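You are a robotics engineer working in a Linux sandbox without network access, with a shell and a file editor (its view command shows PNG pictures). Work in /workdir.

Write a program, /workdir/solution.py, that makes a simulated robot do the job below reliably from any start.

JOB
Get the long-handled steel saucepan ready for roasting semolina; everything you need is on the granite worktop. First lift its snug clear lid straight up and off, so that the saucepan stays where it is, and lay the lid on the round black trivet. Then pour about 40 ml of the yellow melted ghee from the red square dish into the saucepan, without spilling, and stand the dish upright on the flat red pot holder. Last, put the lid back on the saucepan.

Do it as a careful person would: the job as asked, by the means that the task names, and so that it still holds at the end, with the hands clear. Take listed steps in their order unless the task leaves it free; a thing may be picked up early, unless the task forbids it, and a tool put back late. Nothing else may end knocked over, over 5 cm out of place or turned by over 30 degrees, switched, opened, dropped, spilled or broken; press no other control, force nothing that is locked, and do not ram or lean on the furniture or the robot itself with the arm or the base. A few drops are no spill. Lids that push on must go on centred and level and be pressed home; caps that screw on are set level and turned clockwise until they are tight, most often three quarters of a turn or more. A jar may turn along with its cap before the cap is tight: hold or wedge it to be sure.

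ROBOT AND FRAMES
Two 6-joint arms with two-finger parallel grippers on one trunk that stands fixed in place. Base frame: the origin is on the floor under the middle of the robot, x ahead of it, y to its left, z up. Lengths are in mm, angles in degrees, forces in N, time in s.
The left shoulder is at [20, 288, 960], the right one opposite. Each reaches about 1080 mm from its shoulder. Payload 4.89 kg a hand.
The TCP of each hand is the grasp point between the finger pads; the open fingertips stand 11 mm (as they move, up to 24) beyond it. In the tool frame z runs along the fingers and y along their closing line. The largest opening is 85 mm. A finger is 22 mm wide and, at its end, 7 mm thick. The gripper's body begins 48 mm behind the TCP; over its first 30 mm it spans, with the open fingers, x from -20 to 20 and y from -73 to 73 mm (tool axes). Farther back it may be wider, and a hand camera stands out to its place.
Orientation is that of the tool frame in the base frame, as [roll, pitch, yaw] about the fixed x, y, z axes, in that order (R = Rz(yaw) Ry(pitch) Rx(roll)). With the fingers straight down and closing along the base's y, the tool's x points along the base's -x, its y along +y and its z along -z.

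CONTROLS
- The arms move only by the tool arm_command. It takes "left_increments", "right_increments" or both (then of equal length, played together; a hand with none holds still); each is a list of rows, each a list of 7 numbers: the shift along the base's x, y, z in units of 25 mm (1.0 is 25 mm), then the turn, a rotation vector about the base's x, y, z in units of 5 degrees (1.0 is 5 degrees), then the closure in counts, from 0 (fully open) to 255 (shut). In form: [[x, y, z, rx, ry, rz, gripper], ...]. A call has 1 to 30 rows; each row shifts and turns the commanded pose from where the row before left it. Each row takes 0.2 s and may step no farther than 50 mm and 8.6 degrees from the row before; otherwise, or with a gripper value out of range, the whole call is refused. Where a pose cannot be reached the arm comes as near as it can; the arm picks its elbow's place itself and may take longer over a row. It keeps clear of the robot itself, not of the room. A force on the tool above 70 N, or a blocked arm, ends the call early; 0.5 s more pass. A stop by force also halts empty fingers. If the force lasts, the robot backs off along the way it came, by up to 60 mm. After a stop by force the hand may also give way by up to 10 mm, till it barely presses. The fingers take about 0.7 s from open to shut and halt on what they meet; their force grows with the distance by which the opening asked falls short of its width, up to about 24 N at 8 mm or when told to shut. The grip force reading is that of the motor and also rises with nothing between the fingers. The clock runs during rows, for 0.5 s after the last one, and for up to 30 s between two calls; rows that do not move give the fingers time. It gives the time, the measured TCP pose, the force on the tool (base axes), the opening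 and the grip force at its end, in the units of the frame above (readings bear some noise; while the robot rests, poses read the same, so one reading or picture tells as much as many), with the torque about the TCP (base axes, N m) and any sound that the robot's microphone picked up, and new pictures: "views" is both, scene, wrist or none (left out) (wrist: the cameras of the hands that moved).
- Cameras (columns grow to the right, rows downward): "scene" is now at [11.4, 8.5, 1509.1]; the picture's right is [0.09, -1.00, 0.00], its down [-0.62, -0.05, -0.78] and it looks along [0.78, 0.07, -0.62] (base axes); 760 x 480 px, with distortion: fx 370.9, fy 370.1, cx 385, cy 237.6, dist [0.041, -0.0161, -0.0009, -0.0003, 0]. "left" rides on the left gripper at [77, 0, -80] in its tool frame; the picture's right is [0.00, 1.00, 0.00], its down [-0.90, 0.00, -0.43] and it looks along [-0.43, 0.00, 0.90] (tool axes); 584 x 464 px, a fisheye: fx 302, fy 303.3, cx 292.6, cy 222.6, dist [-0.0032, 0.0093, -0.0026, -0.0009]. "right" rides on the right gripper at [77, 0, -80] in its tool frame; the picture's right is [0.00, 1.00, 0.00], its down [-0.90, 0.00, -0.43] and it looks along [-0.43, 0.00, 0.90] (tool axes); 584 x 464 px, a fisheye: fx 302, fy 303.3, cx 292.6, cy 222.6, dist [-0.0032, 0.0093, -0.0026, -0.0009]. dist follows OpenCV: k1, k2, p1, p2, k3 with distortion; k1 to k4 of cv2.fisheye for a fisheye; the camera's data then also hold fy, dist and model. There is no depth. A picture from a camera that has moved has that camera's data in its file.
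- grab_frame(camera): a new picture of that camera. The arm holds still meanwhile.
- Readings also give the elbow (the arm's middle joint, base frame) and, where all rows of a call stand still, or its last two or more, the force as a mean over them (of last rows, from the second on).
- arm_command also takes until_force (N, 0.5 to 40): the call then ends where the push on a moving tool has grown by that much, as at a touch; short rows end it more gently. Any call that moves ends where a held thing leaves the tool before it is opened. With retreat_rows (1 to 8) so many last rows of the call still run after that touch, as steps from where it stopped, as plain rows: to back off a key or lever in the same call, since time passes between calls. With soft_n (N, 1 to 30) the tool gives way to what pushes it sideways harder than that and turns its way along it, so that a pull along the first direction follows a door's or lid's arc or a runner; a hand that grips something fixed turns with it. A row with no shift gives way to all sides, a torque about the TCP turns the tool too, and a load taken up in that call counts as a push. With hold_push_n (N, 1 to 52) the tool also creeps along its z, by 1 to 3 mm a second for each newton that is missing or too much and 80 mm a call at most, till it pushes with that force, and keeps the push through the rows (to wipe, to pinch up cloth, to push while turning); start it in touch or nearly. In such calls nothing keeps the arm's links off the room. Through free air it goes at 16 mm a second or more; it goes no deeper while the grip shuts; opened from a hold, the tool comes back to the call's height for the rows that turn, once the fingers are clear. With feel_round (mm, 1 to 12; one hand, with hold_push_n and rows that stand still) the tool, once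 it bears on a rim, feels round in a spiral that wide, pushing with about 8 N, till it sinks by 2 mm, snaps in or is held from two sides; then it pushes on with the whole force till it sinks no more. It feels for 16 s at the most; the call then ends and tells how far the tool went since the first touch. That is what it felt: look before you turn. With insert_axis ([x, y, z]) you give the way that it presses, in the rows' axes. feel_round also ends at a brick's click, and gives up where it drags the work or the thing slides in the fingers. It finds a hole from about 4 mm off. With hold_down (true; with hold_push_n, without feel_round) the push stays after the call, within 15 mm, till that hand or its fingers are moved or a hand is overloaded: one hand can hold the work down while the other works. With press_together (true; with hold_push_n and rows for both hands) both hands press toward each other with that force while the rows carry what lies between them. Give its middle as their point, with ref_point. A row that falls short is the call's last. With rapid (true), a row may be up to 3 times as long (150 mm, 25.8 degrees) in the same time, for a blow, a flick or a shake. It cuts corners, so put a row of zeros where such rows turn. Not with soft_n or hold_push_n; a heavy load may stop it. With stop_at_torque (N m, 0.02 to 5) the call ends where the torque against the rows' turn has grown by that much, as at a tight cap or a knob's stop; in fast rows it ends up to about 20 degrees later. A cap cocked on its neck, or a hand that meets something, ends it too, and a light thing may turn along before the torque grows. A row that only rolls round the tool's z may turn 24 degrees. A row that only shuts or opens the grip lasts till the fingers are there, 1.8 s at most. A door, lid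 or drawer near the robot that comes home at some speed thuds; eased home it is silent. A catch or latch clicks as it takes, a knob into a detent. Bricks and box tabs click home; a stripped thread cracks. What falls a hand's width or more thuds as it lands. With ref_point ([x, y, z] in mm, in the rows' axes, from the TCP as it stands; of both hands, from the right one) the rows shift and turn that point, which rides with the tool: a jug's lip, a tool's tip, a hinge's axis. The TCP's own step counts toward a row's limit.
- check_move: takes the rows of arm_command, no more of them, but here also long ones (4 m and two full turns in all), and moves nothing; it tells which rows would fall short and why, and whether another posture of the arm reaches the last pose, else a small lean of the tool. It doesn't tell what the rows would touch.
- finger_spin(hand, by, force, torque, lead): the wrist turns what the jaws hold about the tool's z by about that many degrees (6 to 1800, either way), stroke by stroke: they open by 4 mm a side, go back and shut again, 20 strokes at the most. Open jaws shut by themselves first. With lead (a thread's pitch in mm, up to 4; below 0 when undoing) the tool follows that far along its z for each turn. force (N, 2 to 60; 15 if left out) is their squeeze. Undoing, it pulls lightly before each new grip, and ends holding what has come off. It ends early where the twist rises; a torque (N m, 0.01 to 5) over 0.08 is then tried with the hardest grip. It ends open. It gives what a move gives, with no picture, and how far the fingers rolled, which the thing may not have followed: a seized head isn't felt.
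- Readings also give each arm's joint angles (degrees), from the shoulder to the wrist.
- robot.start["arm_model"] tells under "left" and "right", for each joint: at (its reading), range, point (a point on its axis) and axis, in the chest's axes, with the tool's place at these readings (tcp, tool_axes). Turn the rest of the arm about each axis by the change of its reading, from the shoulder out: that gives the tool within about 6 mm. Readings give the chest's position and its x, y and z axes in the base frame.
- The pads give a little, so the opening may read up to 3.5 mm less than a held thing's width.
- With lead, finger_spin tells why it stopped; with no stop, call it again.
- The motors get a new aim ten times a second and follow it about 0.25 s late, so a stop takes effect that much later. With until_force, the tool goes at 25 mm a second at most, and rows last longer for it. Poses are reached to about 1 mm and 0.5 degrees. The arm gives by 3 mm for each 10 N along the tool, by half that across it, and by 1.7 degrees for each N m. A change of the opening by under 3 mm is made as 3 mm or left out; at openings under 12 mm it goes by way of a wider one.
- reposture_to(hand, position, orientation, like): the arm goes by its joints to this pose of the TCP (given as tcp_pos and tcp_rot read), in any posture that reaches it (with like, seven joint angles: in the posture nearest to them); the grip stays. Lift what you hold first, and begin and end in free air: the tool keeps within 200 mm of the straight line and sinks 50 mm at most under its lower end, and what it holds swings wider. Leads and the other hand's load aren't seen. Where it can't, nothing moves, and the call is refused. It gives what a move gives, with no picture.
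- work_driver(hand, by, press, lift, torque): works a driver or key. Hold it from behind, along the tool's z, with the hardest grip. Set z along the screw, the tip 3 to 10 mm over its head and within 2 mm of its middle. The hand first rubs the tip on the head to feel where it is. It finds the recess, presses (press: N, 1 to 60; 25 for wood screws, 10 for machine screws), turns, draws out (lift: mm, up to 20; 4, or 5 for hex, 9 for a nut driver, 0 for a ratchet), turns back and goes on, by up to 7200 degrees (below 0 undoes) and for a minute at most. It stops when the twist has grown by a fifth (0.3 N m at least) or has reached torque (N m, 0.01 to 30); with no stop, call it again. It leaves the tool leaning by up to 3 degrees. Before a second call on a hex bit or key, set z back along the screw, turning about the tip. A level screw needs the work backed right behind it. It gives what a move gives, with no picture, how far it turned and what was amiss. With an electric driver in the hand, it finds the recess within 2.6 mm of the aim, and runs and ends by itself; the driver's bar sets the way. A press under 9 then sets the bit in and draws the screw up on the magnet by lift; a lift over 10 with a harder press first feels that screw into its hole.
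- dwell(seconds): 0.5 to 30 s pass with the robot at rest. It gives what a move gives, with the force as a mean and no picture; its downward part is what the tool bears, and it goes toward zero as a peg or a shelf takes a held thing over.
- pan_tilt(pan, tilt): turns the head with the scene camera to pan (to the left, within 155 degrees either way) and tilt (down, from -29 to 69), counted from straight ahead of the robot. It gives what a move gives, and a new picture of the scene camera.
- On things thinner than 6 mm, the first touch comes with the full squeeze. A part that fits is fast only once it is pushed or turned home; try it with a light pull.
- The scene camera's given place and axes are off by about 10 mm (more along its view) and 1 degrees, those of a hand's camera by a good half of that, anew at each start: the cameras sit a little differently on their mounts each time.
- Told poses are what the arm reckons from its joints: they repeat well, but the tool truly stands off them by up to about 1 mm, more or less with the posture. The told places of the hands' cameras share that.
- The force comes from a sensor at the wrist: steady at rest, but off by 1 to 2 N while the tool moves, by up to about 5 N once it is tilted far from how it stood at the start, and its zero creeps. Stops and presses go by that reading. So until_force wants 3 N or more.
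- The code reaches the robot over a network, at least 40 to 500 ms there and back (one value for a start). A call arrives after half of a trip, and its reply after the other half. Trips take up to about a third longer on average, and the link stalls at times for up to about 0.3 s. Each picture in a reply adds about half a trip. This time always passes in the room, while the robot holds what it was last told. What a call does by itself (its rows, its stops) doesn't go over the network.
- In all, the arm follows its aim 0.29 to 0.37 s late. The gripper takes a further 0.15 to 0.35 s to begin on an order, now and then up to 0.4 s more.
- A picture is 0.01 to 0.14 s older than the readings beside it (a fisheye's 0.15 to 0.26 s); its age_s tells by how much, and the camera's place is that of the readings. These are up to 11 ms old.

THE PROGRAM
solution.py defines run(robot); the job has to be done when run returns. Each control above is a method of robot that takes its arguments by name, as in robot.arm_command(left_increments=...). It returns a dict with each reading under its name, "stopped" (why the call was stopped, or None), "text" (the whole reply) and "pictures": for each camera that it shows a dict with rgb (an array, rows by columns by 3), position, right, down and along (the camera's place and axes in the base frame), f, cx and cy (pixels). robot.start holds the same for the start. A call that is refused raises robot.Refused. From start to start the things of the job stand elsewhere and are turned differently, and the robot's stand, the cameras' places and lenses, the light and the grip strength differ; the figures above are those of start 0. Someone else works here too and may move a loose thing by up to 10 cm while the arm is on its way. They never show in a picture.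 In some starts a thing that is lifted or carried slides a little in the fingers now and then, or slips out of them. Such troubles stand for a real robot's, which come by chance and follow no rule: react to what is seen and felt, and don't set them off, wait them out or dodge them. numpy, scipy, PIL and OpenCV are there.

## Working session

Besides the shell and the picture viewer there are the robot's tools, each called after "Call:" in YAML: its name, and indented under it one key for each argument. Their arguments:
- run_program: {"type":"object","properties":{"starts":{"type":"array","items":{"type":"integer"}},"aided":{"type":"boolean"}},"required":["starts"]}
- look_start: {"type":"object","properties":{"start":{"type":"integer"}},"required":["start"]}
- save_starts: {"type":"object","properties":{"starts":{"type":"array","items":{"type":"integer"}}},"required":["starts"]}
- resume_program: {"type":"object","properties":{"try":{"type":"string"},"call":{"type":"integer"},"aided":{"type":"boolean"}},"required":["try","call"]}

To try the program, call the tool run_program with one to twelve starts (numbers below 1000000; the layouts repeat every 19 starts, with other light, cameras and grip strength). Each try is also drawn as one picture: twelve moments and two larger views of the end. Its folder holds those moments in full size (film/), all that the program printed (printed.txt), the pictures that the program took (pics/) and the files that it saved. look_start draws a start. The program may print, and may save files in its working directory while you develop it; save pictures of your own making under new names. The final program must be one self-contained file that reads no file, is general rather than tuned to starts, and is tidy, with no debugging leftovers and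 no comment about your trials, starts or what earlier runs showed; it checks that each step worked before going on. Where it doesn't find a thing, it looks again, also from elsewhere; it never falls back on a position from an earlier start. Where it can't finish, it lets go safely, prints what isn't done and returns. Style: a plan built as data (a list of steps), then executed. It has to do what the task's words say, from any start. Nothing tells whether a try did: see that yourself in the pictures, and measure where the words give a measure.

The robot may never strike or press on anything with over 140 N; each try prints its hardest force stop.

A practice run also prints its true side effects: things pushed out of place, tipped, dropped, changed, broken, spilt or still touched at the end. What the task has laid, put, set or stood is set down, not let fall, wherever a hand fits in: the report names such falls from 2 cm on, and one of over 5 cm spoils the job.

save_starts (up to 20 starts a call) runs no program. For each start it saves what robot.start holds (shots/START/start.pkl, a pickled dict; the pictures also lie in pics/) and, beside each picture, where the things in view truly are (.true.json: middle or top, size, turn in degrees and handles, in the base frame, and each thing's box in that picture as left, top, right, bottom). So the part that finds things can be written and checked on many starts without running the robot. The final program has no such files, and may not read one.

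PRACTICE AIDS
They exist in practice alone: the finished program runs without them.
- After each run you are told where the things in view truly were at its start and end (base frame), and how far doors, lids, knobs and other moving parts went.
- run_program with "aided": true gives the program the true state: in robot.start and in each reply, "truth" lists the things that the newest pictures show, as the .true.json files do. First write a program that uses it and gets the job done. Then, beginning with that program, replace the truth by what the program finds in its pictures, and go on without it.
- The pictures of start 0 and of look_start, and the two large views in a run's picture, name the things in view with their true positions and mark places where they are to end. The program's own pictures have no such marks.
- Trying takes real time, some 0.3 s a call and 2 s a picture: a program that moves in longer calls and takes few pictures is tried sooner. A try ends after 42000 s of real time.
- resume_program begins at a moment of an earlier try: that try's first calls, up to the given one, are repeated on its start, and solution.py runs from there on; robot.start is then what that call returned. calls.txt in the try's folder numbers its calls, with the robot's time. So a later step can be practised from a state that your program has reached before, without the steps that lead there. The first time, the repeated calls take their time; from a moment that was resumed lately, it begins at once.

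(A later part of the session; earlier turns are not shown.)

View /tmp/m.png

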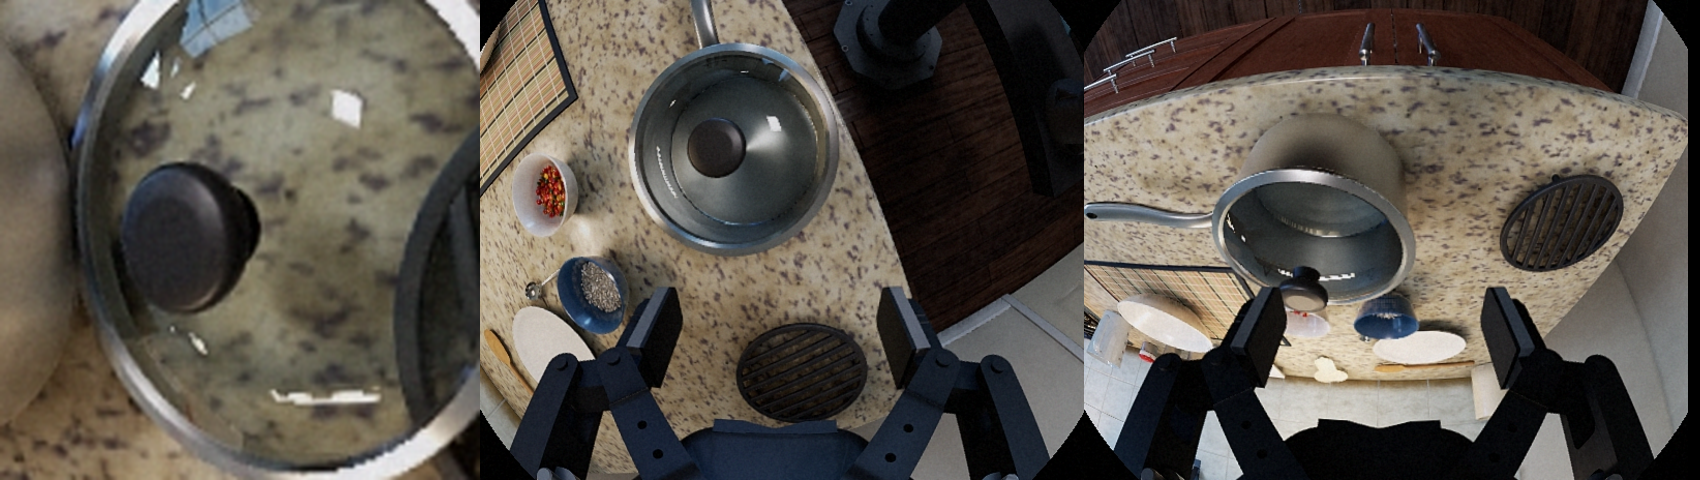

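```bash
cd /workdir; wc -l dev/p1.py dev/p2.py; cat dev/p1.py
```

```text
  512 dev/p1.py
  556 dev/p2.py
 1068 total
"""Lid off the saucepan, 40 ml of ghee in, dish onto the pot holder, lid back on.

The left hand moves the lid by its knob. The right hand holds the dish by one wall and pours over
a corner; the amount is measured by the level of the ghee in the dish. Lengths are in mm, angles
in degrees, volumes in ml.
"""
from collections import namedtuple
from contextlib import suppress
from itertools import chain, combinations, product

import cv2
import numpy as np
from scipy.ndimage import gaussian_filter1d
from scipy.optimize import brentq, least_squares, minimize
from scipy.spatial.transform import Rotation

# ---------------------------------------------------------------- measures of the things

WORKTOP_Z = 900.0
TRIVET_TOP_Z = WORKTOP_Z + 18
HOLDER_TOP_Z = WORKTOP_Z + 12
HOLDER_HALF_WIDTH = 89.0
PAN_RIM_Z = WORKTOP_Z + 95
PAN_RADIUS = 87.4
PAN_RIM = [(PAN_RADIUS, 0, 1.0), (PAN_RADIUS - 13, 0, -0.7)]     # an edge, and none just inside it
HANDLE_END = 257.0                   # from the middle of the pan

# The lid's frame lies in the middle of its outer edge.
LID_RADIUS = 90.0
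LID_BAND = [(LID_RADIUS, 0, 1.0), (82, 3, 0.5), (86, 1.5, -1.0)]     # two edges, and none between them
LID_SKIRT = 11.0
LID_SEATED_Z = WORKTOP_Z + 97
KNOB_TOP = 47.0
KNOB_WIDTH = 41.0
LID_WEIGHT = 3.2
LID_HEIGHTS = (LID_SEATED_Z, TRIVET_TOP_Z + LID_SKIRT, WORKTOP_Z + LID_SKIRT)

# The dish's frame lies in the middle of its rim; its walls are a rounded square that narrows downward.
DISH_HEIGHT = 51.7
DISH_DEPTH = 48.0
DISH_HALF_WIDTH = 50.2               # inside, at the rim
DISH_WALL = 3.6
DISH_SLOPE = 0.194
DISH_SQUARENESS = 4.85

# ---------------------------------------------------------------- how the job is done

ATTEMPTS = 4
WORK_CENTRE, WORK_REACH = np.array([700.0, 0.0, WORKTOP_Z]), (290, 700)
TRAVEL_Z = WORKTOP_Z + 182           # of a tool whose load clears the saucepan
PARKING_PLACE = np.array([480.0, 520.0, 1200.0])
OPEN, AJAR, SHUT = 0, 160, 255

# A stand is the distance, heading and lean from which a hand camera looks at a place.
CALIBRATION_PLACE = np.array([640.0, 330.0, WORKTOP_Z + 50])
CALIBRATION_STANDS = [(290, 65, -12), (330, 0, 0), (290, -65, -12), (270, 0, 22)]
SIDE_STAND = (520, -72, 35)

PORTION, PORTION_SLACK = 40.0, 4.5
CLINGING = 22.5                      # what the level shows over and above the pool behind the lip
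LIP_HEADING, LIP_RADIUS = 135.0, 63.7
LIP_OFFSET = 22.0                    # past the middle of the pan, so that the dish can dip into it
POURING_HEADINGS = (-8, 0, 8, 16, 24, 32, -16, -24)
OUTWARD = np.array([0.7, 0.7, 0.0])   # from the right shoulder toward the saucepan
STEEPEST_TILT = 72.0
DRAIN_TIME = 2.5

LID_FIT = 0.48                       # the least score of a true lid
SECTORS = 48                         # into which a circle in a picture is divided
UP = np.array([0.0, 0.0, 1.0])


class Fault(Exception):
    """A step did not go as it should."""


# ---------------------------------------------------------------- geometry

def turn(axes, angles):
    return Rotation.from_euler(axes, angles, degrees=True)


def heading_of(vector):
    return float(np.degrees(np.arctan2(vector[1], vector[0])))


def direction(heading):
    return turn("z", heading).apply([1.0, 0.0, 0.0])


def apart(a, b):
    """Level distance between two points."""
    return float(np.hypot(a[0] - b[0], a[1] - b[1]))


class Pose:
    """A frame: its origin p and its rotation r."""

    def __init__(self, p=(0, 0, 0), r=None):
        self.p = np.array(p, float)
        self.r = Rotation.identity() if r is None else r

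    def __matmul__(self, other):
        return Pose(self.apply(other.p), self.r * other.r)

    def inv(self):
        return Pose(-self.r.inv().apply(self.p), self.r.inv())

    def apply(self, points):
        return np.asarray(points, float) @ self.r.as_matrix().T + self.p

    def moved(self, shift):
        return Pose(self.p + shift, self.r)

    def changed(self, by):
        """After a shift along its own axes and a turn about them, six numbers in all."""
        return self @ Pose(by[:3], Rotation.from_rotvec(by[3:], degrees=True))

    def unturned(self):
        return Pose(self.p)

    def at_height(self, z):
        return Pose([self.p[0], self.p[1], z], self.r)

    def step_to(self, other):
        """Shift and rotation vector that lead to the other pose."""
        return other.p - self.p, (other.r * self.r.inv()).as_rotvec(degrees=True)

    @property
    def tilt(self):
        return float(np.degrees(np.arccos(np.clip(self.r.apply(UP)[2], -1, 1))))

    @property
    def yaw(self):
        return heading_of(self.r.apply([1.0, 0.0, 0.0]))


def square_norm(points, squareness=DISH_SQUARENESS):
    """Half the width of the rounded square (squareness 2: circle) through each point."""
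    return (abs(points[..., 0]) ** squareness + abs(points[..., 1]) ** squareness) ** (1 / squareness)


def unit_ring(count, squareness=2.0):
    angles = np.linspace(0, 2 * np.pi, count, endpoint=False)
    points = np.stack([np.cos(angles), np.sin(angles), 0 * angles], -1)
    return points / square_norm(points, squareness)[:, None]


def level_grid(centre, reach, step):
    """Points on a level rectangle around the centre; rows run along x, columns along y."""
    x, y = np.meshgrid(*(np.arange(-r, r + step / 2, step) for r in np.broadcast_to(reach, 2)), indexing="ij")
    return np.stack([x, y, 0 * x], -1) + centre


# The tool in the frames of the things that it holds, and parts of the hand in the tool's frame.
DOWN = turn("xyz", [180, 0, 180])
KNOB_GRIP = Pose([0, 0, KNOB_TOP + 1], DOWN)
WALL_GRIP = Pose([0, -DISH_HALF_WIDTH - DISH_WALL / 2, 0], turn("x", np.degrees(np.arctan(DISH_SLOPE))) * DOWN)
CAMERA_PLACE = np.array([77.0, 0.0, -80.0])
CAMERA_AIM = turn("y", -20).apply(UP)
HAND_CORNERS = [*product((-11, 11), (-14, 14), [24]), *product((-20, 20), (-60, 60), [-48]),
                *product((55, 100), (-25, 25), [-55])]


# ---------------------------------------------------------------- pictures

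class View:
    """A picture with its camera. mount: the camera's shift and turn against its told place."""

    def __init__(self, picture, mount=(0, 0, 0, 0, 0, 0)):
        axes = np.column_stack([picture["right"], picture["down"], picture["along"]])
        told = Pose(picture["position"], Rotation.from_matrix(axes))
        self.camera = told.changed(mount)
        self.focal = np.array([picture["f"], picture.get("fy", picture["f"])])
        self.centre = np.array([picture["cx"], picture["cy"]])
        self.dist = np.append(picture.get("dist", []), np.zeros(5))
        self.fisheye = picture.get("model") == "fisheye"
        self.rgb = np.asarray(picture["rgb"], np.float32)

    def _stretch(self, angle):
        k, a = self.dist, angle * angle
        return 1 + a * (k[0] + a * (k[1] + a * (k[2] + a * k[3])))

    def pixels(self, points):
        x, y, z = np.moveaxis(self.camera.inv().apply(points), -1, 0)
        off_axis = np.maximum(np.hypot(x, y), 1e-9)
        angle = np.arctan2(off_axis, z)
        if self.fisheye:
            scale = angle * self._stretch(angle) / off_axis
            x, y = x * scale, y * scale
        else:
            k, z = self.dist, np.maximum(z, 0.3 * off_axis)
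            x, y = x / z, y / z
            r = x * x + y * y
            scale = 1 + r * (k[0] + r * (k[1] + r * k[4]))
            x, y = (x * scale + 2 * k[2] * x * y + k[3] * (r + 2 * x * x),
                    y * scale + 2 * k[3] * x * y + k[2] * (r + 2 * y * y))
        return np.where((angle < 1.02)[..., None], np.stack([x, y], -1) * self.focal + self.centre, -9.0)

    def rays(self, pixels):
        """Directions in the base frame of a hand camera's pixels."""
        xy = (pixels - self.centre) / self.focal
        radius = angle = np.maximum(np.linalg.norm(xy, axis=-1, keepdims=True), 1e-9)
        for _ in range(4):
            angle = radius / self._stretch(angle)
        return self.camera.r.apply(np.hstack([xy * np.sin(angle) / radius, np.cos(angle)]))

    def sample(self, image, points):
        """The image's values at points of the room; NaN outside the picture."""
        pixels = self.pixels(points).astype(np.float32)
        table = pixels.reshape(pixels.shape[0], -1, 2)
        values = cv2.remap(image, table, None, cv2.INTER_LINEAR, borderValue=(np.nan,) * 4)
        return values.reshape(pixels.shape[:-1] + image.shape[2:])

    def tones(self, blur=0.5):
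        """Logarithms of the colours, whose differences don't depend on the exposure."""
        return np.log(cv2.GaussianBlur(self.rgb, (0, 0), blur) + 20)

    def excess(self, channel, over, blur=0.7):
        """By how much one colour channel outweighs another, from -1 to 1."""
        rgb = cv2.GaussianBlur(self.rgb, (0, 0), blur)
        return (rgb[..., channel] - rgb[..., over]) / (rgb[..., channel] + rgb[..., over] + 15)


def meet_plane(origin, rays, frame):
    """Where rays meet the xy plane of a frame, in that frame."""
    origin, rays = frame.inv().apply(origin), frame.r.inv().apply(rays)
    return origin - rays * (origin[2] / rays[:, 2:])


# ---------------------------------------------------------------- calibration of a hand camera

def match_patches(first, second, slack, half=14):
    """Pairs of places where patches of two top views of the worktop look alike."""
    pairs, border = [], half + slack
    for i, j in product(range(border, len(first) - border, 20), repeat=2):
        patch = first[i - half:i + half + 1, j - half:j + half + 1]
        if patch.std() < 0.015:
            continue
        around = second[i - border:i + border + 1, j - border:j + border + 1]
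        match = cv2.matchTemplate(around, patch, cv2.TM_CCOEFF_NORMED)
        a, b = np.unravel_index(match.argmax(), match.shape)
        if match[a, b] < 0.8 or not (0 < a < 2 * slack and 0 < b < 2 * slack):
            continue
        before, after = match[[a - 1, a], [b, b - 1]], match[[a + 1, a], [b, b + 1]]
        bend = before + after - 2 * match[a, b]
        if bend.max() < -0.02:
            pairs.append([[i, j], np.array([i + a, j + b]) - slack + (before - after) / (2 * bend)])
    return np.array(pairs, float).reshape(-1, 2, 2)


def calibrate_mount(pictures, centre):
    """The mount with which the granite's speckles coincide in pictures from several sides."""
    worktop = Pose([0, 0, WORKTOP_Z])
    grid = level_grid([centre[0], centre[1], WORKTOP_Z], 260, 1.0)
    mount = np.zeros(6)
    for slack in (24, 4):
        views = [View(picture, mount) for picture in pictures]
        tops = [view.sample(view.tones()[..., 1].copy(), grid) for view in views]
        tops = [np.nan_to_num(cv2.GaussianBlur(t, (0, 0), 1) - cv2.GaussianBlur(t, (0, 0), 6)) for t in tops]
        sightings = []
        for pair in combinations(range(len(views)), 2):
            places = match_patches(tops[pair[0]], tops[pair[1]], slack)
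            points = np.pad(places, [(0, 0), (0, 0), (0, 1)]) + grid[0, 0]
            if len(points):
                sightings.append([(k, views[k].camera.r.inv().apply(views[k].rays(views[k].pixels(p))))
                                  for k, p in zip(pair, points.swapaxes(0, 1))])

        def misfit(change):
            cameras = [view.camera.changed(change) for view in views]
            places = [[meet_plane(cameras[k].p, cameras[k].r.apply(rays), worktop) for k, rays in pair]
                      for pair in sightings]
            return np.concatenate([(a - b)[:, :2].ravel() for a, b in places]
                                  + [(mount + change) / [20, 20, 20, 2, 2, 2]])

        fit = least_squares(misfit, np.zeros(6), loss="soft_l1", f_scale=0.5)
        fit = least_squares(misfit, fit.x, loss="cauchy", f_scale=0.5)
        mount = mount + fit.x
    if np.sum(abs(fit.fun) < 0.7) < max(150, 0.6 * len(fit.fun)):
        raise Fault("the pictures of the worktop don't match")
    return mount


# ---------------------------------------------------------------- finding things

def search_grid(reach, step):
    ticks = [np.arange(-r, r + s / 2, s) if r else [0.0] for r, s in zip(reach, step)]
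    return np.stack(np.meshgrid(*ticks), -1).reshape(-1, len(ticks))


def best_pose(score, guess, reach, step):
    """The pose near the guess that scores highest, and its score.

    reach and step give the search grid along and about the guess's own axes; axes with no step stay
    as they are. score gets a function that puts points of the thing's frame into the room for each
    pose under test.
    """
    reach, step = (np.pad(np.array(values, float), (0, 6 - len(values))) for values in (reach, step))

    def rate(changes):
        turns = Rotation.from_rotvec(changes[:, 3:], degrees=True).as_matrix().swapaxes(1, 2)
        scores = score(lambda points: guess.apply(points @ turns + changes[:, None, :3]))
        return scores.reshape(len(changes), -1).mean(1)

    grid = search_grid(reach, step)
    start = grid[np.concatenate([rate(grid[i:i + 1000]) for i in range(0, len(grid), 1000)]).argmax()]
    moves = np.diag(step)[step > 0]
    simplex = np.vstack([np.zeros(len(moves)), np.eye(len(moves))])
    polish = minimize(lambda by: -rate((start + by @ moves)[None])[0], simplex[0], method="Nelder-Mead",
                      options={"initial_simplex": simplex, "xatol": 0.03, "fatol": 0.001})
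    return guess.changed(start + polish.x @ moves), -polish.fun


def capped_mean(values, low, high):
    """Mean over the last axis in which no single value counts much, and unseen ones count as 0."""
    return np.clip(np.nan_to_num(values), low, high).mean(-1)


def level_pose(point, z):
    return Pose([point[0], point[1], z])


def circle_score(view, circles, gap):
    """Scores, sector by sector, how plainly the colour changes across circles (radius, height, weight)."""
    tones, ring = view.tones(), unit_ring(3 * SECTORS)
    colours = tones + 2 * (tones - tones.mean(-1, keepdims=True))

    def score(place):
        total = 0
        for radius, height, weight in circles:
            outer, inner = (view.sample(colours, place(ring * (radius + side) + height * UP)) for side in (gap, -gap))
            change = np.nan_to_num(np.linalg.norm((outer - inner).reshape(-1, SECTORS, 3, 3).mean(2), axis=-1))
            total = total + weight * change / (change + 0.3)
        return total

    return score


def steel_score(view):
    """Scores how much cooler in colour and smoother than the granite around it a disc is."""
    tones, ring = view.tones(), unit_ring(36)
    grey = tones.mean(-1)
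    cool = cv2.GaussianBlur(tones[..., 2] - tones[..., 0] + 0.25 * grey, (0, 0), 1.5)
    pattern = abs(grey - cv2.GaussianBlur(grey, (0, 0), 2))
    disc = ring * np.resize([20, 55, 40, 55], 36)[:, None]

    def score(place):
        cooler = view.sample(cool, place(disc)) - view.sample(cool, place(110 * ring))
        rougher = view.sample(pattern, place(disc)) - 0.07
        return 2 * capped_mean(cooler, -0.15, 0.15) - 4 * capped_mean(rougher, -0.1, 0.08)

    return score


def find_trivet(view, centre, reach):
    """A black ring with bars on the bright worktop."""
    grey, ring, steel = view.tones(0.6).mean(-1), unit_ring(48), steel_score(view)

    def score(place):
        darker = view.sample(grey, place(98 * ring)) - view.sample(grey, place(86 * ring))
        return capped_mean(darker, -0.8, 0.8) - steel(place)

    pose, total = best_pose(score, level_pose(centre, TRIVET_TOP_Z - 2), reach, [6, 6])
    return pose.at_height(TRIVET_TOP_Z) if total > 0.5 else None


def spot_lid(view, centre, reach, z):
    """Rough place of a level lid at this height: a steel band around dark glass and a darker knob."""
    grey, ring, steel = view.tones(0.8).mean(-1), unit_ring(36), steel_score(view)
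    knob = np.vstack([7 * unit_ring(4), 15 * unit_ring(8)]) + (KNOB_TOP - 3) * UP

    def score(place):
        around, band, glass = (view.sample(grey, place(radius * ring + height * UP))
                               for radius, height in ((102, 0), (86, 1), (72, 6)))
        knob_tone = np.median(np.nan_to_num(view.sample(grey, place(knob)), nan=9), -1, keepdims=True)
        return (capped_mean(band - glass, -0.6, 0.4) + capped_mean(around - glass, -0.6, 0.4)
                + capped_mean(band - knob_tone, -0.3, 0.3) + (steel(place) if z == LID_SEATED_Z else 0))

    pose, total = best_pose(score, level_pose(centre, z), reach, [6, 6])
    return pose if total > 0.4 else None


def fit_lid(view, pose):
    """Exact pose of the lid near a rough one, by both edges of its smooth steel band, and how well it fits.

    Shifts and tilts seem to move the band's sectors in and out in five patterns; all their mixtures are tried.
    """
    ring, eye = unit_ring(3 * SECTORS), view.camera.p
    offsets = np.arange(-28, 28.1, 0.25)
    for reach, step, gap in (([9, 9, 7, 3, 3], 1.0, 1.2), ([2, 2, 2, 1, 1], 0.33, 0.8)):
        edges = [meet_plane(eye, pose.changed(by).apply(LID_RADIUS * ring[1::3]) - eye, pose) for by in np.eye(6)[:5]]
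        patterns, per_change = np.linalg.qr(np.linalg.norm(edges, axis=-1).T - LID_RADIUS)
        table = circle_score(view, LID_BAND, gap)(lambda points: pose.apply(points + offsets[:, None, None] * ring))
        mixtures = search_grid(reach, [step] * 5) * np.sqrt(SECTORS)
        rows = np.clip(np.rint(4 * (mixtures @ patterns.T - offsets[0])), 0, len(offsets) - 1).astype(int)
        best = mixtures[table[rows, np.arange(SECTORS)].sum(1).argmax()]
        pose = pose.changed([*np.linalg.solve(per_change, best), 0])
    return best_pose(circle_score(view, LID_BAND, 0.7), pose, [], [0.5] * 5)


def find_pan(view, centre, reach):
    """Middle of the rim of the open saucepan, which may be partly hidden."""
    rough, _ = best_pose(circle_score(view, PAN_RIM, 3), level_pose(centre, PAN_RIM_Z), reach, [5, 5])
    pose, total = best_pose(circle_score(view, PAN_RIM, 1.5), rough, [15, 15], [1.5, 1.5])
    return best_pose(circle_score(view, PAN_RIM[:1], 0.8), pose, [3, 3], [0.5, 0.5])[0] if total > 0.2 else None


def find_handle(views, pan):
    """Heading of the saucepan's handle: a smooth, straight bar that leads away from it."""
    headings = np.arange(-180, 180, 1.0)
    lengths = np.linspace(115, HANDLE_END - 12, 60)
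    sideways = np.array([-17.0, -6.0, 0.0, 6.0, 17.0])
    bar = np.stack(np.broadcast_arrays(lengths, sideways[:, None], 0.0), -1)
    points = np.array([Pose(pan.p, turn("z", h)).at_height(PAN_RIM_Z).apply(bar) for h in headings])
    scores = 0
    for view in views:
        strips = view.sample(view.tones(), points).reshape(len(headings), 5, 6, 10, 3)
        colour, speckle = strips.mean(3), abs(np.diff(strips, axis=3)).mean((3, 4))
        for inner, outer in ((1, 0), (3, 4)):
            scores = scores + capped_mean(np.linalg.norm(colour[:, inner] - colour[:, outer], axis=-1), 0, 0.5)
            scores = scores + 8 * capped_mean(speckle[:, outer] - speckle[:, 2], -0.04, 0.04)
    return float(headings[np.argmax(scores)])


def spot_dish(view, centre, reach):
    """Rough pose of the standing dish: a thin red square with ghee in it."""
    red, yellow = view.excess(0, 1), view.excess(1, 2)
    floor, ring = level_grid(-40 * UP, 30, 15).reshape(-1, 3), unit_ring(48, DISH_SQUARENESS)

    def ghee(place):
        return capped_mean(view.sample(yellow, place(floor)) - 0.35, 0, 0.2) * 5

    def rim(place):
        inside = np.maximum(view.sample(red, place(43 * ring)), 0)
        return capped_mean(view.sample(red, place((DISH_HALF_WIDTH + DISH_WALL / 2) * ring)) - inside, -0.3, 0.3)

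    rough, share = best_pose(ghee, level_pose(centre, WORKTOP_Z + DISH_HEIGHT + 4), reach, [12, 12])
    pose, contrast = best_pose(rim, rough, [42, 42, 0, 0, 0, 42], [3, 3, 0, 0, 0, 6])
    return pose if share > 0.1 and contrast > 0.06 else None


def fit_dish(view, guess, reach, step):
    """Exact pose of the dish, by the edge between its white inside and its red rim."""
    red, ring = view.excess(0, 1, 0.4), unit_ring(180, DISH_SQUARENESS)

    def rim(place):
        outer, inner = (view.sample(red, place(ring * (DISH_HALF_WIDTH + side))) for side in (1.7, -1.7))
        return capped_mean(outer - inner, -0.1, 0.3)

    pose, _ = best_pose(rim, guess, reach, step)
    green, free = view.rgb[..., 1].copy(), np.eye(6)[np.flatnonzero(step)]
    for window in (3.0, 1.6):
        sizes = DISH_HALF_WIDTH + np.arange(-window, window + 0.1, 0.2)
        profile = view.sample(green, pose.apply(ring[:, None] * sizes[:, None]))
        fall = np.nan_to_num(-gaussian_filter1d(profile, 2, order=1, mode="nearest") / (profile[:, :1] + 30))
        peak = np.maximum(fall - 0.7 * fall.max(1, keepdims=True), 0)
        found = fall.max(1) > 0.015
        if found.sum() < 60:
            return None
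        size = peak[found] @ sizes / peak[found].sum(1)
        rays = view.rays(view.pixels(pose.apply(ring[found] * size[:, None])))
        fit = least_squares(lambda by: square_norm(meet_plane(view.camera.p, rays, pose.changed(by @ free)))
                            - DISH_HALF_WIDTH, np.zeros(len(free)), loss="cauchy", f_scale=0.3)
        pose = pose.changed(fit.x @ free)
    return pose if np.sum(abs(fit.fun) < 0.8) > 60 else None


def find_holder(view, centre, reach):
    """Middle of the pot holder: a wide, bright red square, which may be partly hidden."""
    red, ring = np.clip((view.excess(0, 1) - 0.3) / 0.2, 0, 1), unit_ring(48, 8.0)
    disc = np.vstack([45 * unit_ring(8), 72 * unit_ring(24)])

    def border(place, gap=4):
        inner, outer = (view.sample(red, place((HOLDER_HALF_WIDTH + side) * ring)) for side in (-gap, gap))
        return capped_mean(inner - outer, -1, 1)

    def patch(place):
        return capped_mean(view.sample(red, place(disc)), 0, 1) + border(place, 12)

    rough, _ = best_pose(patch, level_pose(centre, HOLDER_TOP_Z), reach, [12, 12])
    pose, contrast = best_pose(border, rough, [30, 30, 0, 0, 0, 42], [3, 3, 0, 0, 0, 6])
    return pose if contrast > 0.3 else None


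# ---------------------------------------------------------------- the ghee

def ghee_volume(level, up=UP):
    """What the dish holds under a surface at this height over its frame; up is in that frame."""
    points = level_grid(np.zeros(3), 50, 1.0)
    bottom = np.maximum(-DISH_DEPTH, (square_norm(points) - DISH_HALF_WIDTH) / DISH_SLOPE)
    top = np.minimum((level - points @ up) / up[2], 0)
    return float(np.maximum(top - bottom, 0).sum() / 1000)


def ghee_level(view, dish):
    """Height over the upright dish's frame at which its walls turn from yellow to white."""
    levels = np.arange(-DISH_DEPTH - 1, -12, 0.2)
    points = unit_ring(180, DISH_SQUARENESS) * (DISH_HALF_WIDTH + DISH_SLOPE * levels)[:, None, None]
    up = dish.r.inv().apply(UP)
    points[..., 2] = (levels[:, None] - points @ up) / up[2]
    eye = dish.inv().apply(view.camera.p)
    entry = points + (eye - points) * points[..., 2:] / (points[..., 2:] - eye[2])
    red, _, blue = np.moveaxis(np.nan_to_num(view.sample(view.rgb, dish.apply(points))), -1, 0)
    seen = (square_norm(entry) < DISH_HALF_WIDTH - 3) & (red > 0.5 * np.percentile(red, 80))
    whiteness, gap = blue / (red + 1), 8
    counted = seen[gap:] & seen[:-gap]
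    rise = ((whiteness[gap:] - whiteness[:-gap]) * counted).sum(1) / np.maximum(counted.sum(1), 40)
    peak = rise.argmax()
    if rise[peak] < 0.08:
        return None
    weights = np.maximum(rise - 0.6 * rise[peak], 0) * (abs(np.arange(len(rise)) - peak) < 12)
    return float(np.average((levels[gap:] + levels[:-gap]) / 2, weights=weights))
```

```bash
cd /workdir; sed -n 1,330p dev/p2.py
```

```text
def lip_turn(tilt):
    """The turn that tips the dish over its pouring corner."""
    return Rotation.from_rotvec(tilt * np.cross(UP, direction(LIP_HEADING)), degrees=True)


def kept_at(tilt):
    """What stays in the dish at this tilt: the pool behind the lip, and what clings."""
    up = lip_turn(tilt).inv().apply(UP)
    return ghee_volume((DISH_HALF_WIDTH * unit_ring(72, DISH_SQUARENESS) @ up).min() + 1, up) + CLINGING


def tilt_to_keep(volume):
    if volume <= kept_at(STEEPEST_TILT):
        return STEEPEST_TILT
    return brentq(lambda tilt: kept_at(tilt) - volume, 0, STEEPEST_TILT, xtol=0.05)


def pouring_pose(pan, heading, tilt):
    """The dish with its lip over the pan, as low as it and the hand can be without touching the pan."""
    ring = unit_ring(72, DISH_SQUARENESS)
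    walls = [ring * (DISH_HALF_WIDTH + DISH_WALL + DISH_SLOPE * z) + z * UP for z in np.linspace(-DISH_HEIGHT, 0, 6)]
    hull = np.vstack(walls + [WALL_GRIP.apply(HAND_CORNERS)])
    lip = LIP_RADIUS * direction(LIP_HEADING)
    rotation = turn("z", heading) * lip_turn(tilt)
    aim = LIP_OFFSET * direction(heading + LIP_HEADING) - 1.5 * max(30 - tilt, 0) * OUTWARD
    pose = Pose(aim - rotation.apply(lip), rotation)
    x, y, z = pose.apply(hull).T
    lowest_allowed = PAN_RIM_Z + 14 - 2.5 * np.maximum(PAN_RADIUS - 16 - np.hypot(x, y), 0)
    return pose.moved([pan.p[0], pan.p[1], max((lowest_allowed - z).max(), PAN_RIM_Z - 30)])


# ---------------------------------------------------------------- the hands

class Hand:
    """One arm with its camera. held: the pose in the tool's frame of what it holds, or None."""

    def __init__(self, robot, side):
        self.robot, self.side = robot, side
        self.readings = robot.start
        self.grip = OPEN
        self.mount = np.zeros(6)
        self.held = None

    def read(self, name):
        return self.readings[f"{self.side}_{name}"]

    @property
    def pose(self):
        return Pose(self.read("tcp_pos"), turn("xyz", self.read("tcp_rot")))

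    @property
    def load(self):
        """Pose of the held thing."""
        return self.pose @ self.held

    def holding_at(self, pose):
        """The tool's pose that puts the held thing there."""
        return pose @ self.held.inv()

    def is_near(self, pose, slack):
        """Whether the tool is within so many mm, and half as many degrees, of the pose."""
        shift, rotation = self.pose.step_to(pose)
        return np.linalg.norm(shift) < slack and np.linalg.norm(rotation) < slack / 2

    def _rows(self, poses):
        steps = (before.step_to(after) for before, after in zip([self.pose] + poses, poses))
        return [[*map(float, shift / 25), *map(float, rotation / 5), self.grip] for shift, rotation in steps]

    def _command(self, poses, **options):
        self.readings = self.robot.arm_command(**{f"{self.side}_increments": self._rows(poses)}, **options)
        stop = self.readings["stopped"]
        if stop and "left the tool" in stop:
            self.held = None
        return stop

    def can_follow(self, poses):
        reply = self.robot.check_move(**{f"{self.side}_increments": self._rows(poses)})
        return "every row is in reach" in reply["text"]

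    def follow(self, poses, views="none"):
        """Goes through the poses, one a row."""
        for first in range(0, len(poses), 30):
            part = poses[first:first + 30]
            wanted = views if first + 30 >= len(poses) else "none"
            stop = self._command(part, views=wanted)
            if not stop and not self.is_near(part[-1], 5) and self.is_near(part[-1], 15):
                stop = self._command(3 * part[-1:], views=wanted)
            if stop or not self.is_near(part[-1], 5):
                raise Fault(f"the {self.side} hand stopped short: {stop or 'out of reach'}")

    def path(self, *targets, pace=45):
        """Straight lines to the targets, easing in and out; pace is the longest step of a row."""
        poses = [self.pose]
        for target in targets:
            start = poses[-1]
            shift, rotation = start.step_to(target)
            rows = max(np.linalg.norm(shift) / pace, np.linalg.norm(rotation) / 7.5, 0.01)
            speeds = np.ones(int(np.ceil(rows)))
            if rows > 1.5:
                speeds = np.concatenate([[0.3, 0.7], speeds[2:], [0.7, 0.3]])
            poses += [Pose(start.p + share * shift, Rotation.from_rotvec(share * rotation, degrees=True) * start.r)
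                      for share in np.cumsum(speeds) / speeds.sum()]
        return poses[1:]

    def route(self, target):
        """The way to the target, over the top of the things unless it is close by."""
        if self.is_near(target.at_height(self.pose.p[2]), 35):
            return self.path(target)
        return self.path(*(end.at_height(TRAVEL_Z) for end in (self.pose, target) if end.p[2] < TRAVEL_Z - 5), target)

    def move(self, *targets, pace=45):
        self.follow(self.path(*targets, pace=pace))

    def travel(self, target):
        self.follow(self.route(target))

    def feel(self, target, force, pace=4):
        """Goes slowly toward the target till the push has grown by the force; tells whether it did."""
        start = self.pose
        shift = target.p - start.p
        count = min(int(np.linalg.norm(shift) / pace) + 1, 30)
        stop = self._command([Pose(start.p + shift * (k + 1) / count, target.r) for k in range(count)], until_force=force)
        if stop and "as much as was asked" not in stop:
            raise Fault(f"the {self.side} hand stopped short: {stop}")
        return bool(stop)

    def set_grip(self, grip):
        self.grip = grip
        self._command([self.pose])

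    def rest(self, seconds=0.5):
        self.readings = self.robot.dwell(seconds=seconds)

    def picture(self, way=()):
        """Goes the way, if any, comes to rest and takes a picture."""
        self.follow([*way] + 2 * [way[-1] if way else self.pose], views="wrist")
        pictures = self.readings.get("pictures") or {}
        return pictures.get(self.side) or self.robot.grab_frame(camera=self.side)["pictures"][self.side]

    def look(self, way=()):
        return View(self.picture(way), self.mount)

    def weigh(self):
        """The downward force on the tool."""
        self.rest()
        return -self.read("mean force")[2]

    def let_go(self, opening):
        """Opens and draws back along the fingers."""
        self.held = None
        self.set_grip(opening)
        self.move(self.pose @ Pose([0, 0, -55]), pace=25)

    def park(self):
        side = 1 if self.side == "left" else -1
        self.travel(Pose(PARKING_PLACE * [1, side, 1], DOWN))


def viewpoint(target, distance, heading, lean):
    """Tool pose from which the hand's camera sees the target at this distance, clear of the fingers."""
    rotation = turn("z", heading) * turn("y", -lean) * DOWN
    return Pose(target - rotation.apply(CAMERA_PLACE + distance * CAMERA_AIM), rotation)


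# ---------------------------------------------------------------- the job

def find_lid(view, centre, reach):
    """Exact pose of the lid on the pan, the trivet or the worktop."""
    heights = sorted(LID_HEIGHTS, key=lambda z: abs(z - centre[2]))
    fits = (fit_lid(view, rough) for rough in filter(None, (spot_lid(view, centre, reach, z) for z in heights)))
    return next((lid for lid, fit in fits if fit > LID_FIT), None)


def spot_any_lid(view, centre, reach):
    return next(filter(None, (spot_lid(view, centre, reach, z) for z in LID_HEIGHTS)), None)


def find_dish(view, centre, reach):
    """Exact pose of the standing dish."""
    rough = spot_dish(view, centre, reach)
    return rough and fit_dish(view, rough, [3, 3, 12, 0, 0, 3], [1.5, 1.5, 2, 1, 1, 1.5])


Thing = namedtuple("Thing", "name side spot find")
LID = Thing("lid", "left", spot_any_lid, find_lid)
PAN = Thing("saucepan", "left", find_pan, find_pan)
TRIVET = Thing("trivet", "left", find_trivet, find_trivet)
DISH = Thing("dish", "right", spot_dish, find_dish)
HOLDER = Thing("pot holder", "right", find_holder, find_holder)


class Job:
    """What is known of the things, and the actions and checks that the plan is made of."""

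    def __init__(self, robot):
        self.robot = robot
        self.hands = {side: Hand(robot, side) for side in ("left", "right")}
        self.left, self.right = self.hands.values()
        self.places = {}
        self.handle_heading = None
        self.ghee_at_first = None
        self.ghee_now = None
        self.last_tilt = None

    # -------- looking

    def sightings(self, thing):
        """Rough places at which a thing shows, to the head and then to the hand from above the worktop."""
        for pan in (0, 25, -25):
            view = View(self.robot.pan_tilt(pan=pan, tilt=42)["pictures"]["scene"])
            yield thing.spot(view, WORK_CENTRE, WORK_REACH)
        hand = self.hands[thing.side]
        for y in (450, 150) if hand is self.left else (-450, -200):
            above = Pose([WORK_CENTRE[0] - 100, y, TRAVEL_Z + 100], hand.pose.r if hand.held else DOWN)
            yield thing.spot(hand.look(hand.route(above)), WORK_CENTRE, WORK_REACH)

    def locate(self, thing, *lookouts):
        """Finds a thing from each lookout in turn, and starts over where it isn't as expected.

        A lookout gives the tool's pose for a pose of the thing. Returns the last view.
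        """
        hand = self.hands[thing.side]
        for place in chain([self.places[thing]], self.sightings(thing)):
            stage = 0
            for _ in range(len(lookouts) + 4):
                if place is None:
                    break
                view = hand.look(hand.route(lookouts[stage](place)))
                expected, place = place, thing.find(view, place.p, [140, 140])
                stage = stage + 1 if place and np.linalg.norm(place.p - expected.p) < 30 else 0
                if stage == len(lookouts):
                    self.places[thing] = place
                    return view
        raise Fault(f"the {thing.name} is not to be seen")

    def survey(self):
        for hand in self.hands.values():
            hand.park()
        for thing in (LID, TRIVET, DISH, HOLDER):
            self.places[thing] = next(filter(None, self.sightings(thing)), None)
            if self.places[thing] is None:
                raise Fault(f"the {thing.name} is not to be seen")

    def calibrate(self):
        for hand, side in ((self.left, 1), (self.right, -1)):
            centre = CALIBRATION_PLACE * [1, side, 1]
            pictures = [hand.picture(hand.route(viewpoint(centre, *stand))) for stand in CALIBRATION_STANDS]
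            hand.park()
            hand.mount = calibrate_mount(pictures, centre)

    def gauge(self):
        """Trues up each hand camera along its view, on a thing whose height is known."""
        for thing, lookout, z in ((LID, self.over_knob(90), LID_SEATED_Z),
                                  (DISH, self.over_wall(135), WORKTOP_Z + DISH_HEIGHT)):
            hand = self.hands[thing.side]
            view = self.locate(thing, lookout)
            if thing is LID:
                self.note_pan(view)
            hand.mount[2] += np.clip(self.places[thing].p[2] - z, -5, 5) / CAMERA_AIM[2]
            hand.park()

    def note_pan(self, view):
        """Takes the saucepan's place from that of the lid on it, and its handle from the view."""
        self.places[PAN] = level_pose(self.places[LID].p, PAN_RIM_Z)
        self.handle_heading = find_handle([view], self.places[PAN])

    # -------- the lid

    def over_knob(self, height):
        return lambda lid: Pose(lid.apply((KNOB_GRIP.p[2] - 8) * UP) + (8 + height) * UP, DOWN)

    def over_lid_seat(self, height):
        """Lookout that holds the lid level at this height over a thing, which shows through the glass."""
        return lambda thing: self.left.holding_at(thing.moved([-10, 0, height]))

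    def take_lid(self):
        hand = self.left
        if hand.held:
            return
        if hand.grip != OPEN:
            hand.let_go(OPEN)
        self.locate(LID, self.over_knob(110), self.over_knob(25))
        lid = self.places[LID]
        grip = self.over_knob(0)(lid)
        hand.move(grip.moved(20 * UP))
        if hand.feel(grip, 8) and hand.pose.p[2] > grip.p[2] + 3:
            raise Fault("the fingers came down on the lid")
        bare = hand.weigh()
        hand.set_grip(SHUT)
        if abs(hand.read("width") - KNOB_WIDTH) > 4:
            raise Fault("the fingers missed the knob")
        hand.held = hand.pose.inv() @ lid
        hand.move(grip.moved(16 * UP), pace=2.5)
        if hand.weigh() - bare > LID_WEIGHT + 3:
            hand.move(grip, pace=2.5)
            hand.let_go(OPEN)
            raise Fault("something came up with the lid")
        self.check_lid_in_hand(hand.path(grip.at_height(TRAVEL_Z)))

    def check_lid_in_hand(self, way):
        """Goes the way and sees how the lid sits in the fingers."""
        hand = self.left
        lid, fit = fit_lid(hand.look(way), hand.load)
        if fit < LID_FIT or hand.read("width") < KNOB_WIDTH / 3:
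            hand.held = None
            raise Fault("the lid is not in the hand")
        hand.held = hand.pose.inv() @ Pose(lid.p, lid.r * turn("z", -lid.yaw))

    def lay_lid(self, seat, force):
        """Lowers the lid, centred and level, till it bears on its seat."""
        hand = self.left
        self.check_lid_in_hand(hand.path(hand.holding_at(seat.moved((LID_SKIRT + 8) * UP))))
        hand.move(hand.holding_at(seat.moved((LID_SKIRT + 4) * UP)))
        for push in (force, force + 3):
            if not hand.feel(hand.holding_at(seat.moved(-8 * UP)), push):
                raise Fault("there is nothing under the lid")
            if hand.load.p[2] < seat.p[2] + 2:
                self.places[LID] = seat
                return
        hand.move(hand.pose.moved(15 * UP))
        raise Fault("the lid caught on something")

    def lid_to_trivet(self):
        if not self.left.held:
            view = self.locate(LID, self.over_knob(110))
            if self.places[LID].p[2] > PAN_RIM_Z - 5:
                self.note_pan(view)
        self.take_lid()
```

```bash
cd /workdir; sed -n 330,800p dev/p2.py
```

```text
        self.take_lid()
        self.locate(TRIVET, self.over_lid_seat(130), self.over_lid_seat(70))
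        self.lay_lid(self.places[TRIVET].moved(LID_SKIRT * UP), 4)
        self.left.let_go(OPEN)

    def lid_lies_on(self, thing, z, slack):
        self.locate(LID, self.over_knob(70))
        lid = self.places[LID]
        return apart(lid.p, self.places[thing].p) < slack and abs(lid.p[2] - z) < 2.5 and lid.tilt < 2

    def lid_is_on_trivet(self):
        return self.lid_lies_on(TRIVET, TRIVET_TOP_Z + LID_SKIRT, 20)

    def lid_to_pan(self):
        self.take_lid()
        self.locate(PAN, self.over_lid_seat(120), self.over_lid_seat(75))
        self.lay_lid(self.places[PAN].at_height(LID_SEATED_Z), 12)
        self.left.let_go(OPEN)

    def lid_is_on_pan(self):
        return self.lid_lies_on(PAN, LID_SEATED_Z, 6)

    # -------- the dish

    def from_handle(self, point):
        """Level vector to the point from the nearest point of the saucepan's handle."""
        along, offset = direction(self.handle_heading), (point - self.places[PAN].p) * [1, 1, 0]
        return offset - np.clip(offset @ along, 0, HANDLE_END) * along

    def wall_to_take(self, dish):
        """The dish's frame, turned so that the wall in the grip leaves the hand room beside the saucepan."""
        def cost(pose):
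            parts = (pose @ WALL_GRIP).apply([[0, 0, 0], CAMERA_PLACE])
            room = min(min(np.linalg.norm(self.from_handle(part)), apart(part, self.places[PAN].p) - PAN_RADIUS)
                       for part in parts)
            return 0.2 * abs(pose.yaw - (self.right.pose @ WALL_GRIP.inv()).yaw) - min(room, 70)

        turned = (Pose(dish.p, turn("z", dish.yaw + quarter)) for quarter in (0, 90, 180, 270))
        return min((pose for pose in turned if abs(pose.yaw) < 75), key=cost)

    def over_wall(self, distance):
        return lambda dish: self.wall_to_take(dish) @ WALL_GRIP @ Pose([0, 0, -distance])

    def take_dish(self):
        hand = self.right
        if hand.held:
            return
        if hand.grip == SHUT:
            hand.let_go(AJAR)
        hand.grip = AJAR
        self.locate(DISH, self.over_wall(135), self.over_wall(45))
        dish = self.places[DISH] = self.wall_to_take(self.places[DISH])
        grip = dish @ WALL_GRIP
        hand.move(grip @ Pose([0, 0, -32]))
        if hand.feel(grip, 6) and hand.pose.p[2] > grip.p[2] + 3:
            raise Fault("the fingers came down on the dish")
        hand.set_grip(SHUT)
        if hand.read("width") > DISH_WALL + 6:
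            raise Fault("the fingers missed the wall of the dish")
        hand.held = hand.pose.inv() @ dish
        self.check_dish_in_hand(hand.path(grip.moved(10 * UP), pace=3))
        away = self.from_handle(dish.p)
        clear = hand.pose.moved(away * max(95 / np.linalg.norm(away) - 1, 0))
        hand.move(clear, clear.at_height(TRAVEL_Z), pace=25)

    def check_dish_in_hand(self, way=()):
        """Goes the way and sees how the dish sits in the fingers."""
        hand = self.right
        view = hand.look(way)
        dish = fit_dish(view, hand.load, [9, 0, 9, 0, 10], [1.5, 1, 1.5, 1, 2, 1])
        if dish is None or np.linalg.norm(dish.p - hand.load.p) > 20:
            hand.held = None
            raise Fault("the dish is not in the hand")
        hand.held = hand.pose.inv() @ dish
        return view

    def measure_ghee(self):
        """Reads the ghee's level in the upright dish in the hand."""
        hand = self.right
        view = self.check_dish_in_hand()
        if hand.load.tilt > 2:
            view = self.check_dish_in_hand(hand.path(hand.holding_at(Pose(hand.load.p, turn("z", hand.load.yaw)))))
        level = ghee_level(view, hand.load)
        if level is None and self.last_tilt is None:
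            raise Fault("the level of the ghee is not to be seen")
        self.ghee_now = 0.0 if level is None else ghee_volume(level)

    def bring_dish_over_pan(self):
        """Returns a heading of the dish at which the arm can tip it all the way, with some reach to spare."""
        hand = self.right
        for _ in range(3):
            pan = self.places[PAN]
            self.left.travel(viewpoint(pan.p, *SIDE_STAND))
            paths = ([hand.holding_at(pouring_pose(pan, heading, tilt).moved(12 * OUTWARD))
                      for tilt in np.linspace(0, STEEPEST_TILT, 8)] for heading in POURING_HEADINGS)
            heading = next((heading for heading, path in zip(POURING_HEADINGS, paths) if hand.can_follow(path)), None)
            if heading is None:
                raise Fault("the saucepan is out of reach for pouring")
            hand.travel(hand.holding_at(pouring_pose(pan, heading, 0).moved(10 * UP)))
            self.locate(PAN, lambda place: viewpoint(place.p, *SIDE_STAND))
            if apart(self.places[PAN].p, pan.p) < 8:
                return heading
        raise Fault("the saucepan doesn't stay in one place")

    def tip_dish(self, heading, steepest):
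        """Tips the dish, slowly once the ghee runs, minding its seat in the fingers, and rights it again."""
        hand, pan = self.right, self.places[PAN]

        def swing(to, pace):
            count = int(abs(to - hand.load.tilt) / pace) + 2
            return [hand.holding_at(pouring_pose(pan, heading, tilt))
                    for tilt in np.linspace(hand.load.tilt, to, count)[1:]]

        onset = min(tilt_to_keep(self.ghee_now), steepest)
        self.last_tilt = steepest
        try:
            self.check_dish_in_hand(swing(onset - 8, 4))
            self.check_dish_in_hand(swing(steepest - 4, 1.2))
            hand.follow(swing(steepest, 1.2))
            hand.rest(DRAIN_TIME)
        finally:
            if hand.held:
                hand.follow(swing(0, 5))

    def pour(self):
        self.take_dish()
        heading = self.bring_dish_over_pan()
        self.measure_ghee()
        if self.ghee_at_first is None:
            self.ghee_at_first = self.ghee_now
        if not self.ghee_is_poured():
            keep = self.ghee_at_first - PORTION
            if self.last_tilt is not None:
                keep -= np.clip(self.ghee_now - kept_at(self.last_tilt), -5, 10)
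            self.tip_dish(heading, tilt_to_keep(keep))
            self.measure_ghee()

    def ghee_is_poured(self):
        return self.ghee_at_first - self.ghee_now > PORTION - PORTION_SLACK

    def beside_holder(self, height):
        """Lookout that holds the dish over the pot holder's left edge, so that the rest of it shows."""
        return lambda holder: self.right.holding_at(Pose(holder.p + [25, 0.45 * height, height]))

    def stand_dish(self, place):
        """Lowers the upright dish till it stands with its rim at the place."""
        hand = self.right
        self.check_dish_in_hand(hand.route(hand.holding_at(place.moved(16 * UP))))
        hand.move(hand.holding_at(place.moved(10 * UP)))
        for push in (4, 7):
            if not hand.feel(hand.holding_at(place.moved(-18 * UP)), push):
                raise Fault("there is nothing under the dish")
            if hand.load.p[2] < place.p[2] + 4:
                self.places[DISH] = hand.load
                return hand.let_go(AJAR)
        raise Fault("the dish caught on something")

    def dish_to_holder(self):
        self.take_dish()
        self.locate(HOLDER, self.beside_holder(175))
        self.stand_dish(self.places[HOLDER].moved(DISH_HEIGHT * UP).unturned())

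    def dish_is_on_holder(self):
        view = self.locate(DISH, self.over_wall(135))
        dish = self.places[DISH]
        self.places[HOLDER] = find_holder(view, dish.p, [140, 140]) or self.places[HOLDER]
        return (apart(dish.p, self.places[HOLDER].p) < 40 and dish.tilt < 3
                and abs(dish.p[2] - HOLDER_TOP_Z - DISH_HEIGHT) < 5)

    # -------- the end

    def clear_hands(self):
        for hand in self.hands.values():
            hand.park()

    def give_up(self):
        """Sets down what is held where it last stood, and withdraws."""
        def return_lid():
            lid = self.places[LID]
            self.left.travel(self.over_knob(25)(lid))
            self.left.feel(self.over_knob(-80)(lid), 5)
            self.left.let_go(OPEN)

        def return_dish():
            self.stand_dish(self.places[DISH])

        for hand, set_down in ((self.right, return_dish), (self.left, return_lid)):
            with suppress(Fault, self.robot.Refused):
                if hand.held:
                    set_down()
                hand.park()


Step = namedtuple("Step", "goal action check")
PLAN = [
    Step("find the things on the worktop", Job.survey, None),
    Step("calibrate the hand cameras", Job.calibrate, None),
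    Step("gauge the hand cameras", Job.gauge, None),
    Step("lay the lid on the trivet", Job.lid_to_trivet, Job.lid_is_on_trivet),
    Step("pour 40 ml of ghee into the saucepan", Job.pour, Job.ghee_is_poured),
    Step("stand the dish on the pot holder", Job.dish_to_holder, Job.dish_is_on_holder),
    Step("put the lid back on the saucepan", Job.lid_to_pan, Job.lid_is_on_pan),
    Step("take the hands clear", Job.clear_hands, None),
]


def carry_out(job, step):
    """Tries a step till its check holds; each action begins from whatever state it finds."""
    for _ in range(ATTEMPTS):
        try:
            step.action(job)
            if step.check is None or step.check(job):
                return True
            print(f"{step.goal}: not yet as it should be")
        except (Fault, job.robot.Refused) as fault:
            print(f"{step.goal}: {fault}")
    return False


def run(robot):
    job = Job(robot)
    for number, step in enumerate(PLAN):
        if not carry_out(job, step):
            job.give_up()
            print("Not done: " + "; ".join(open_step.goal for open_step in PLAN[number:]))
            return
    print(f"Done, with {job.ghee_at_first - job.ghee_now:.0f} ml of ghee poured.")
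```

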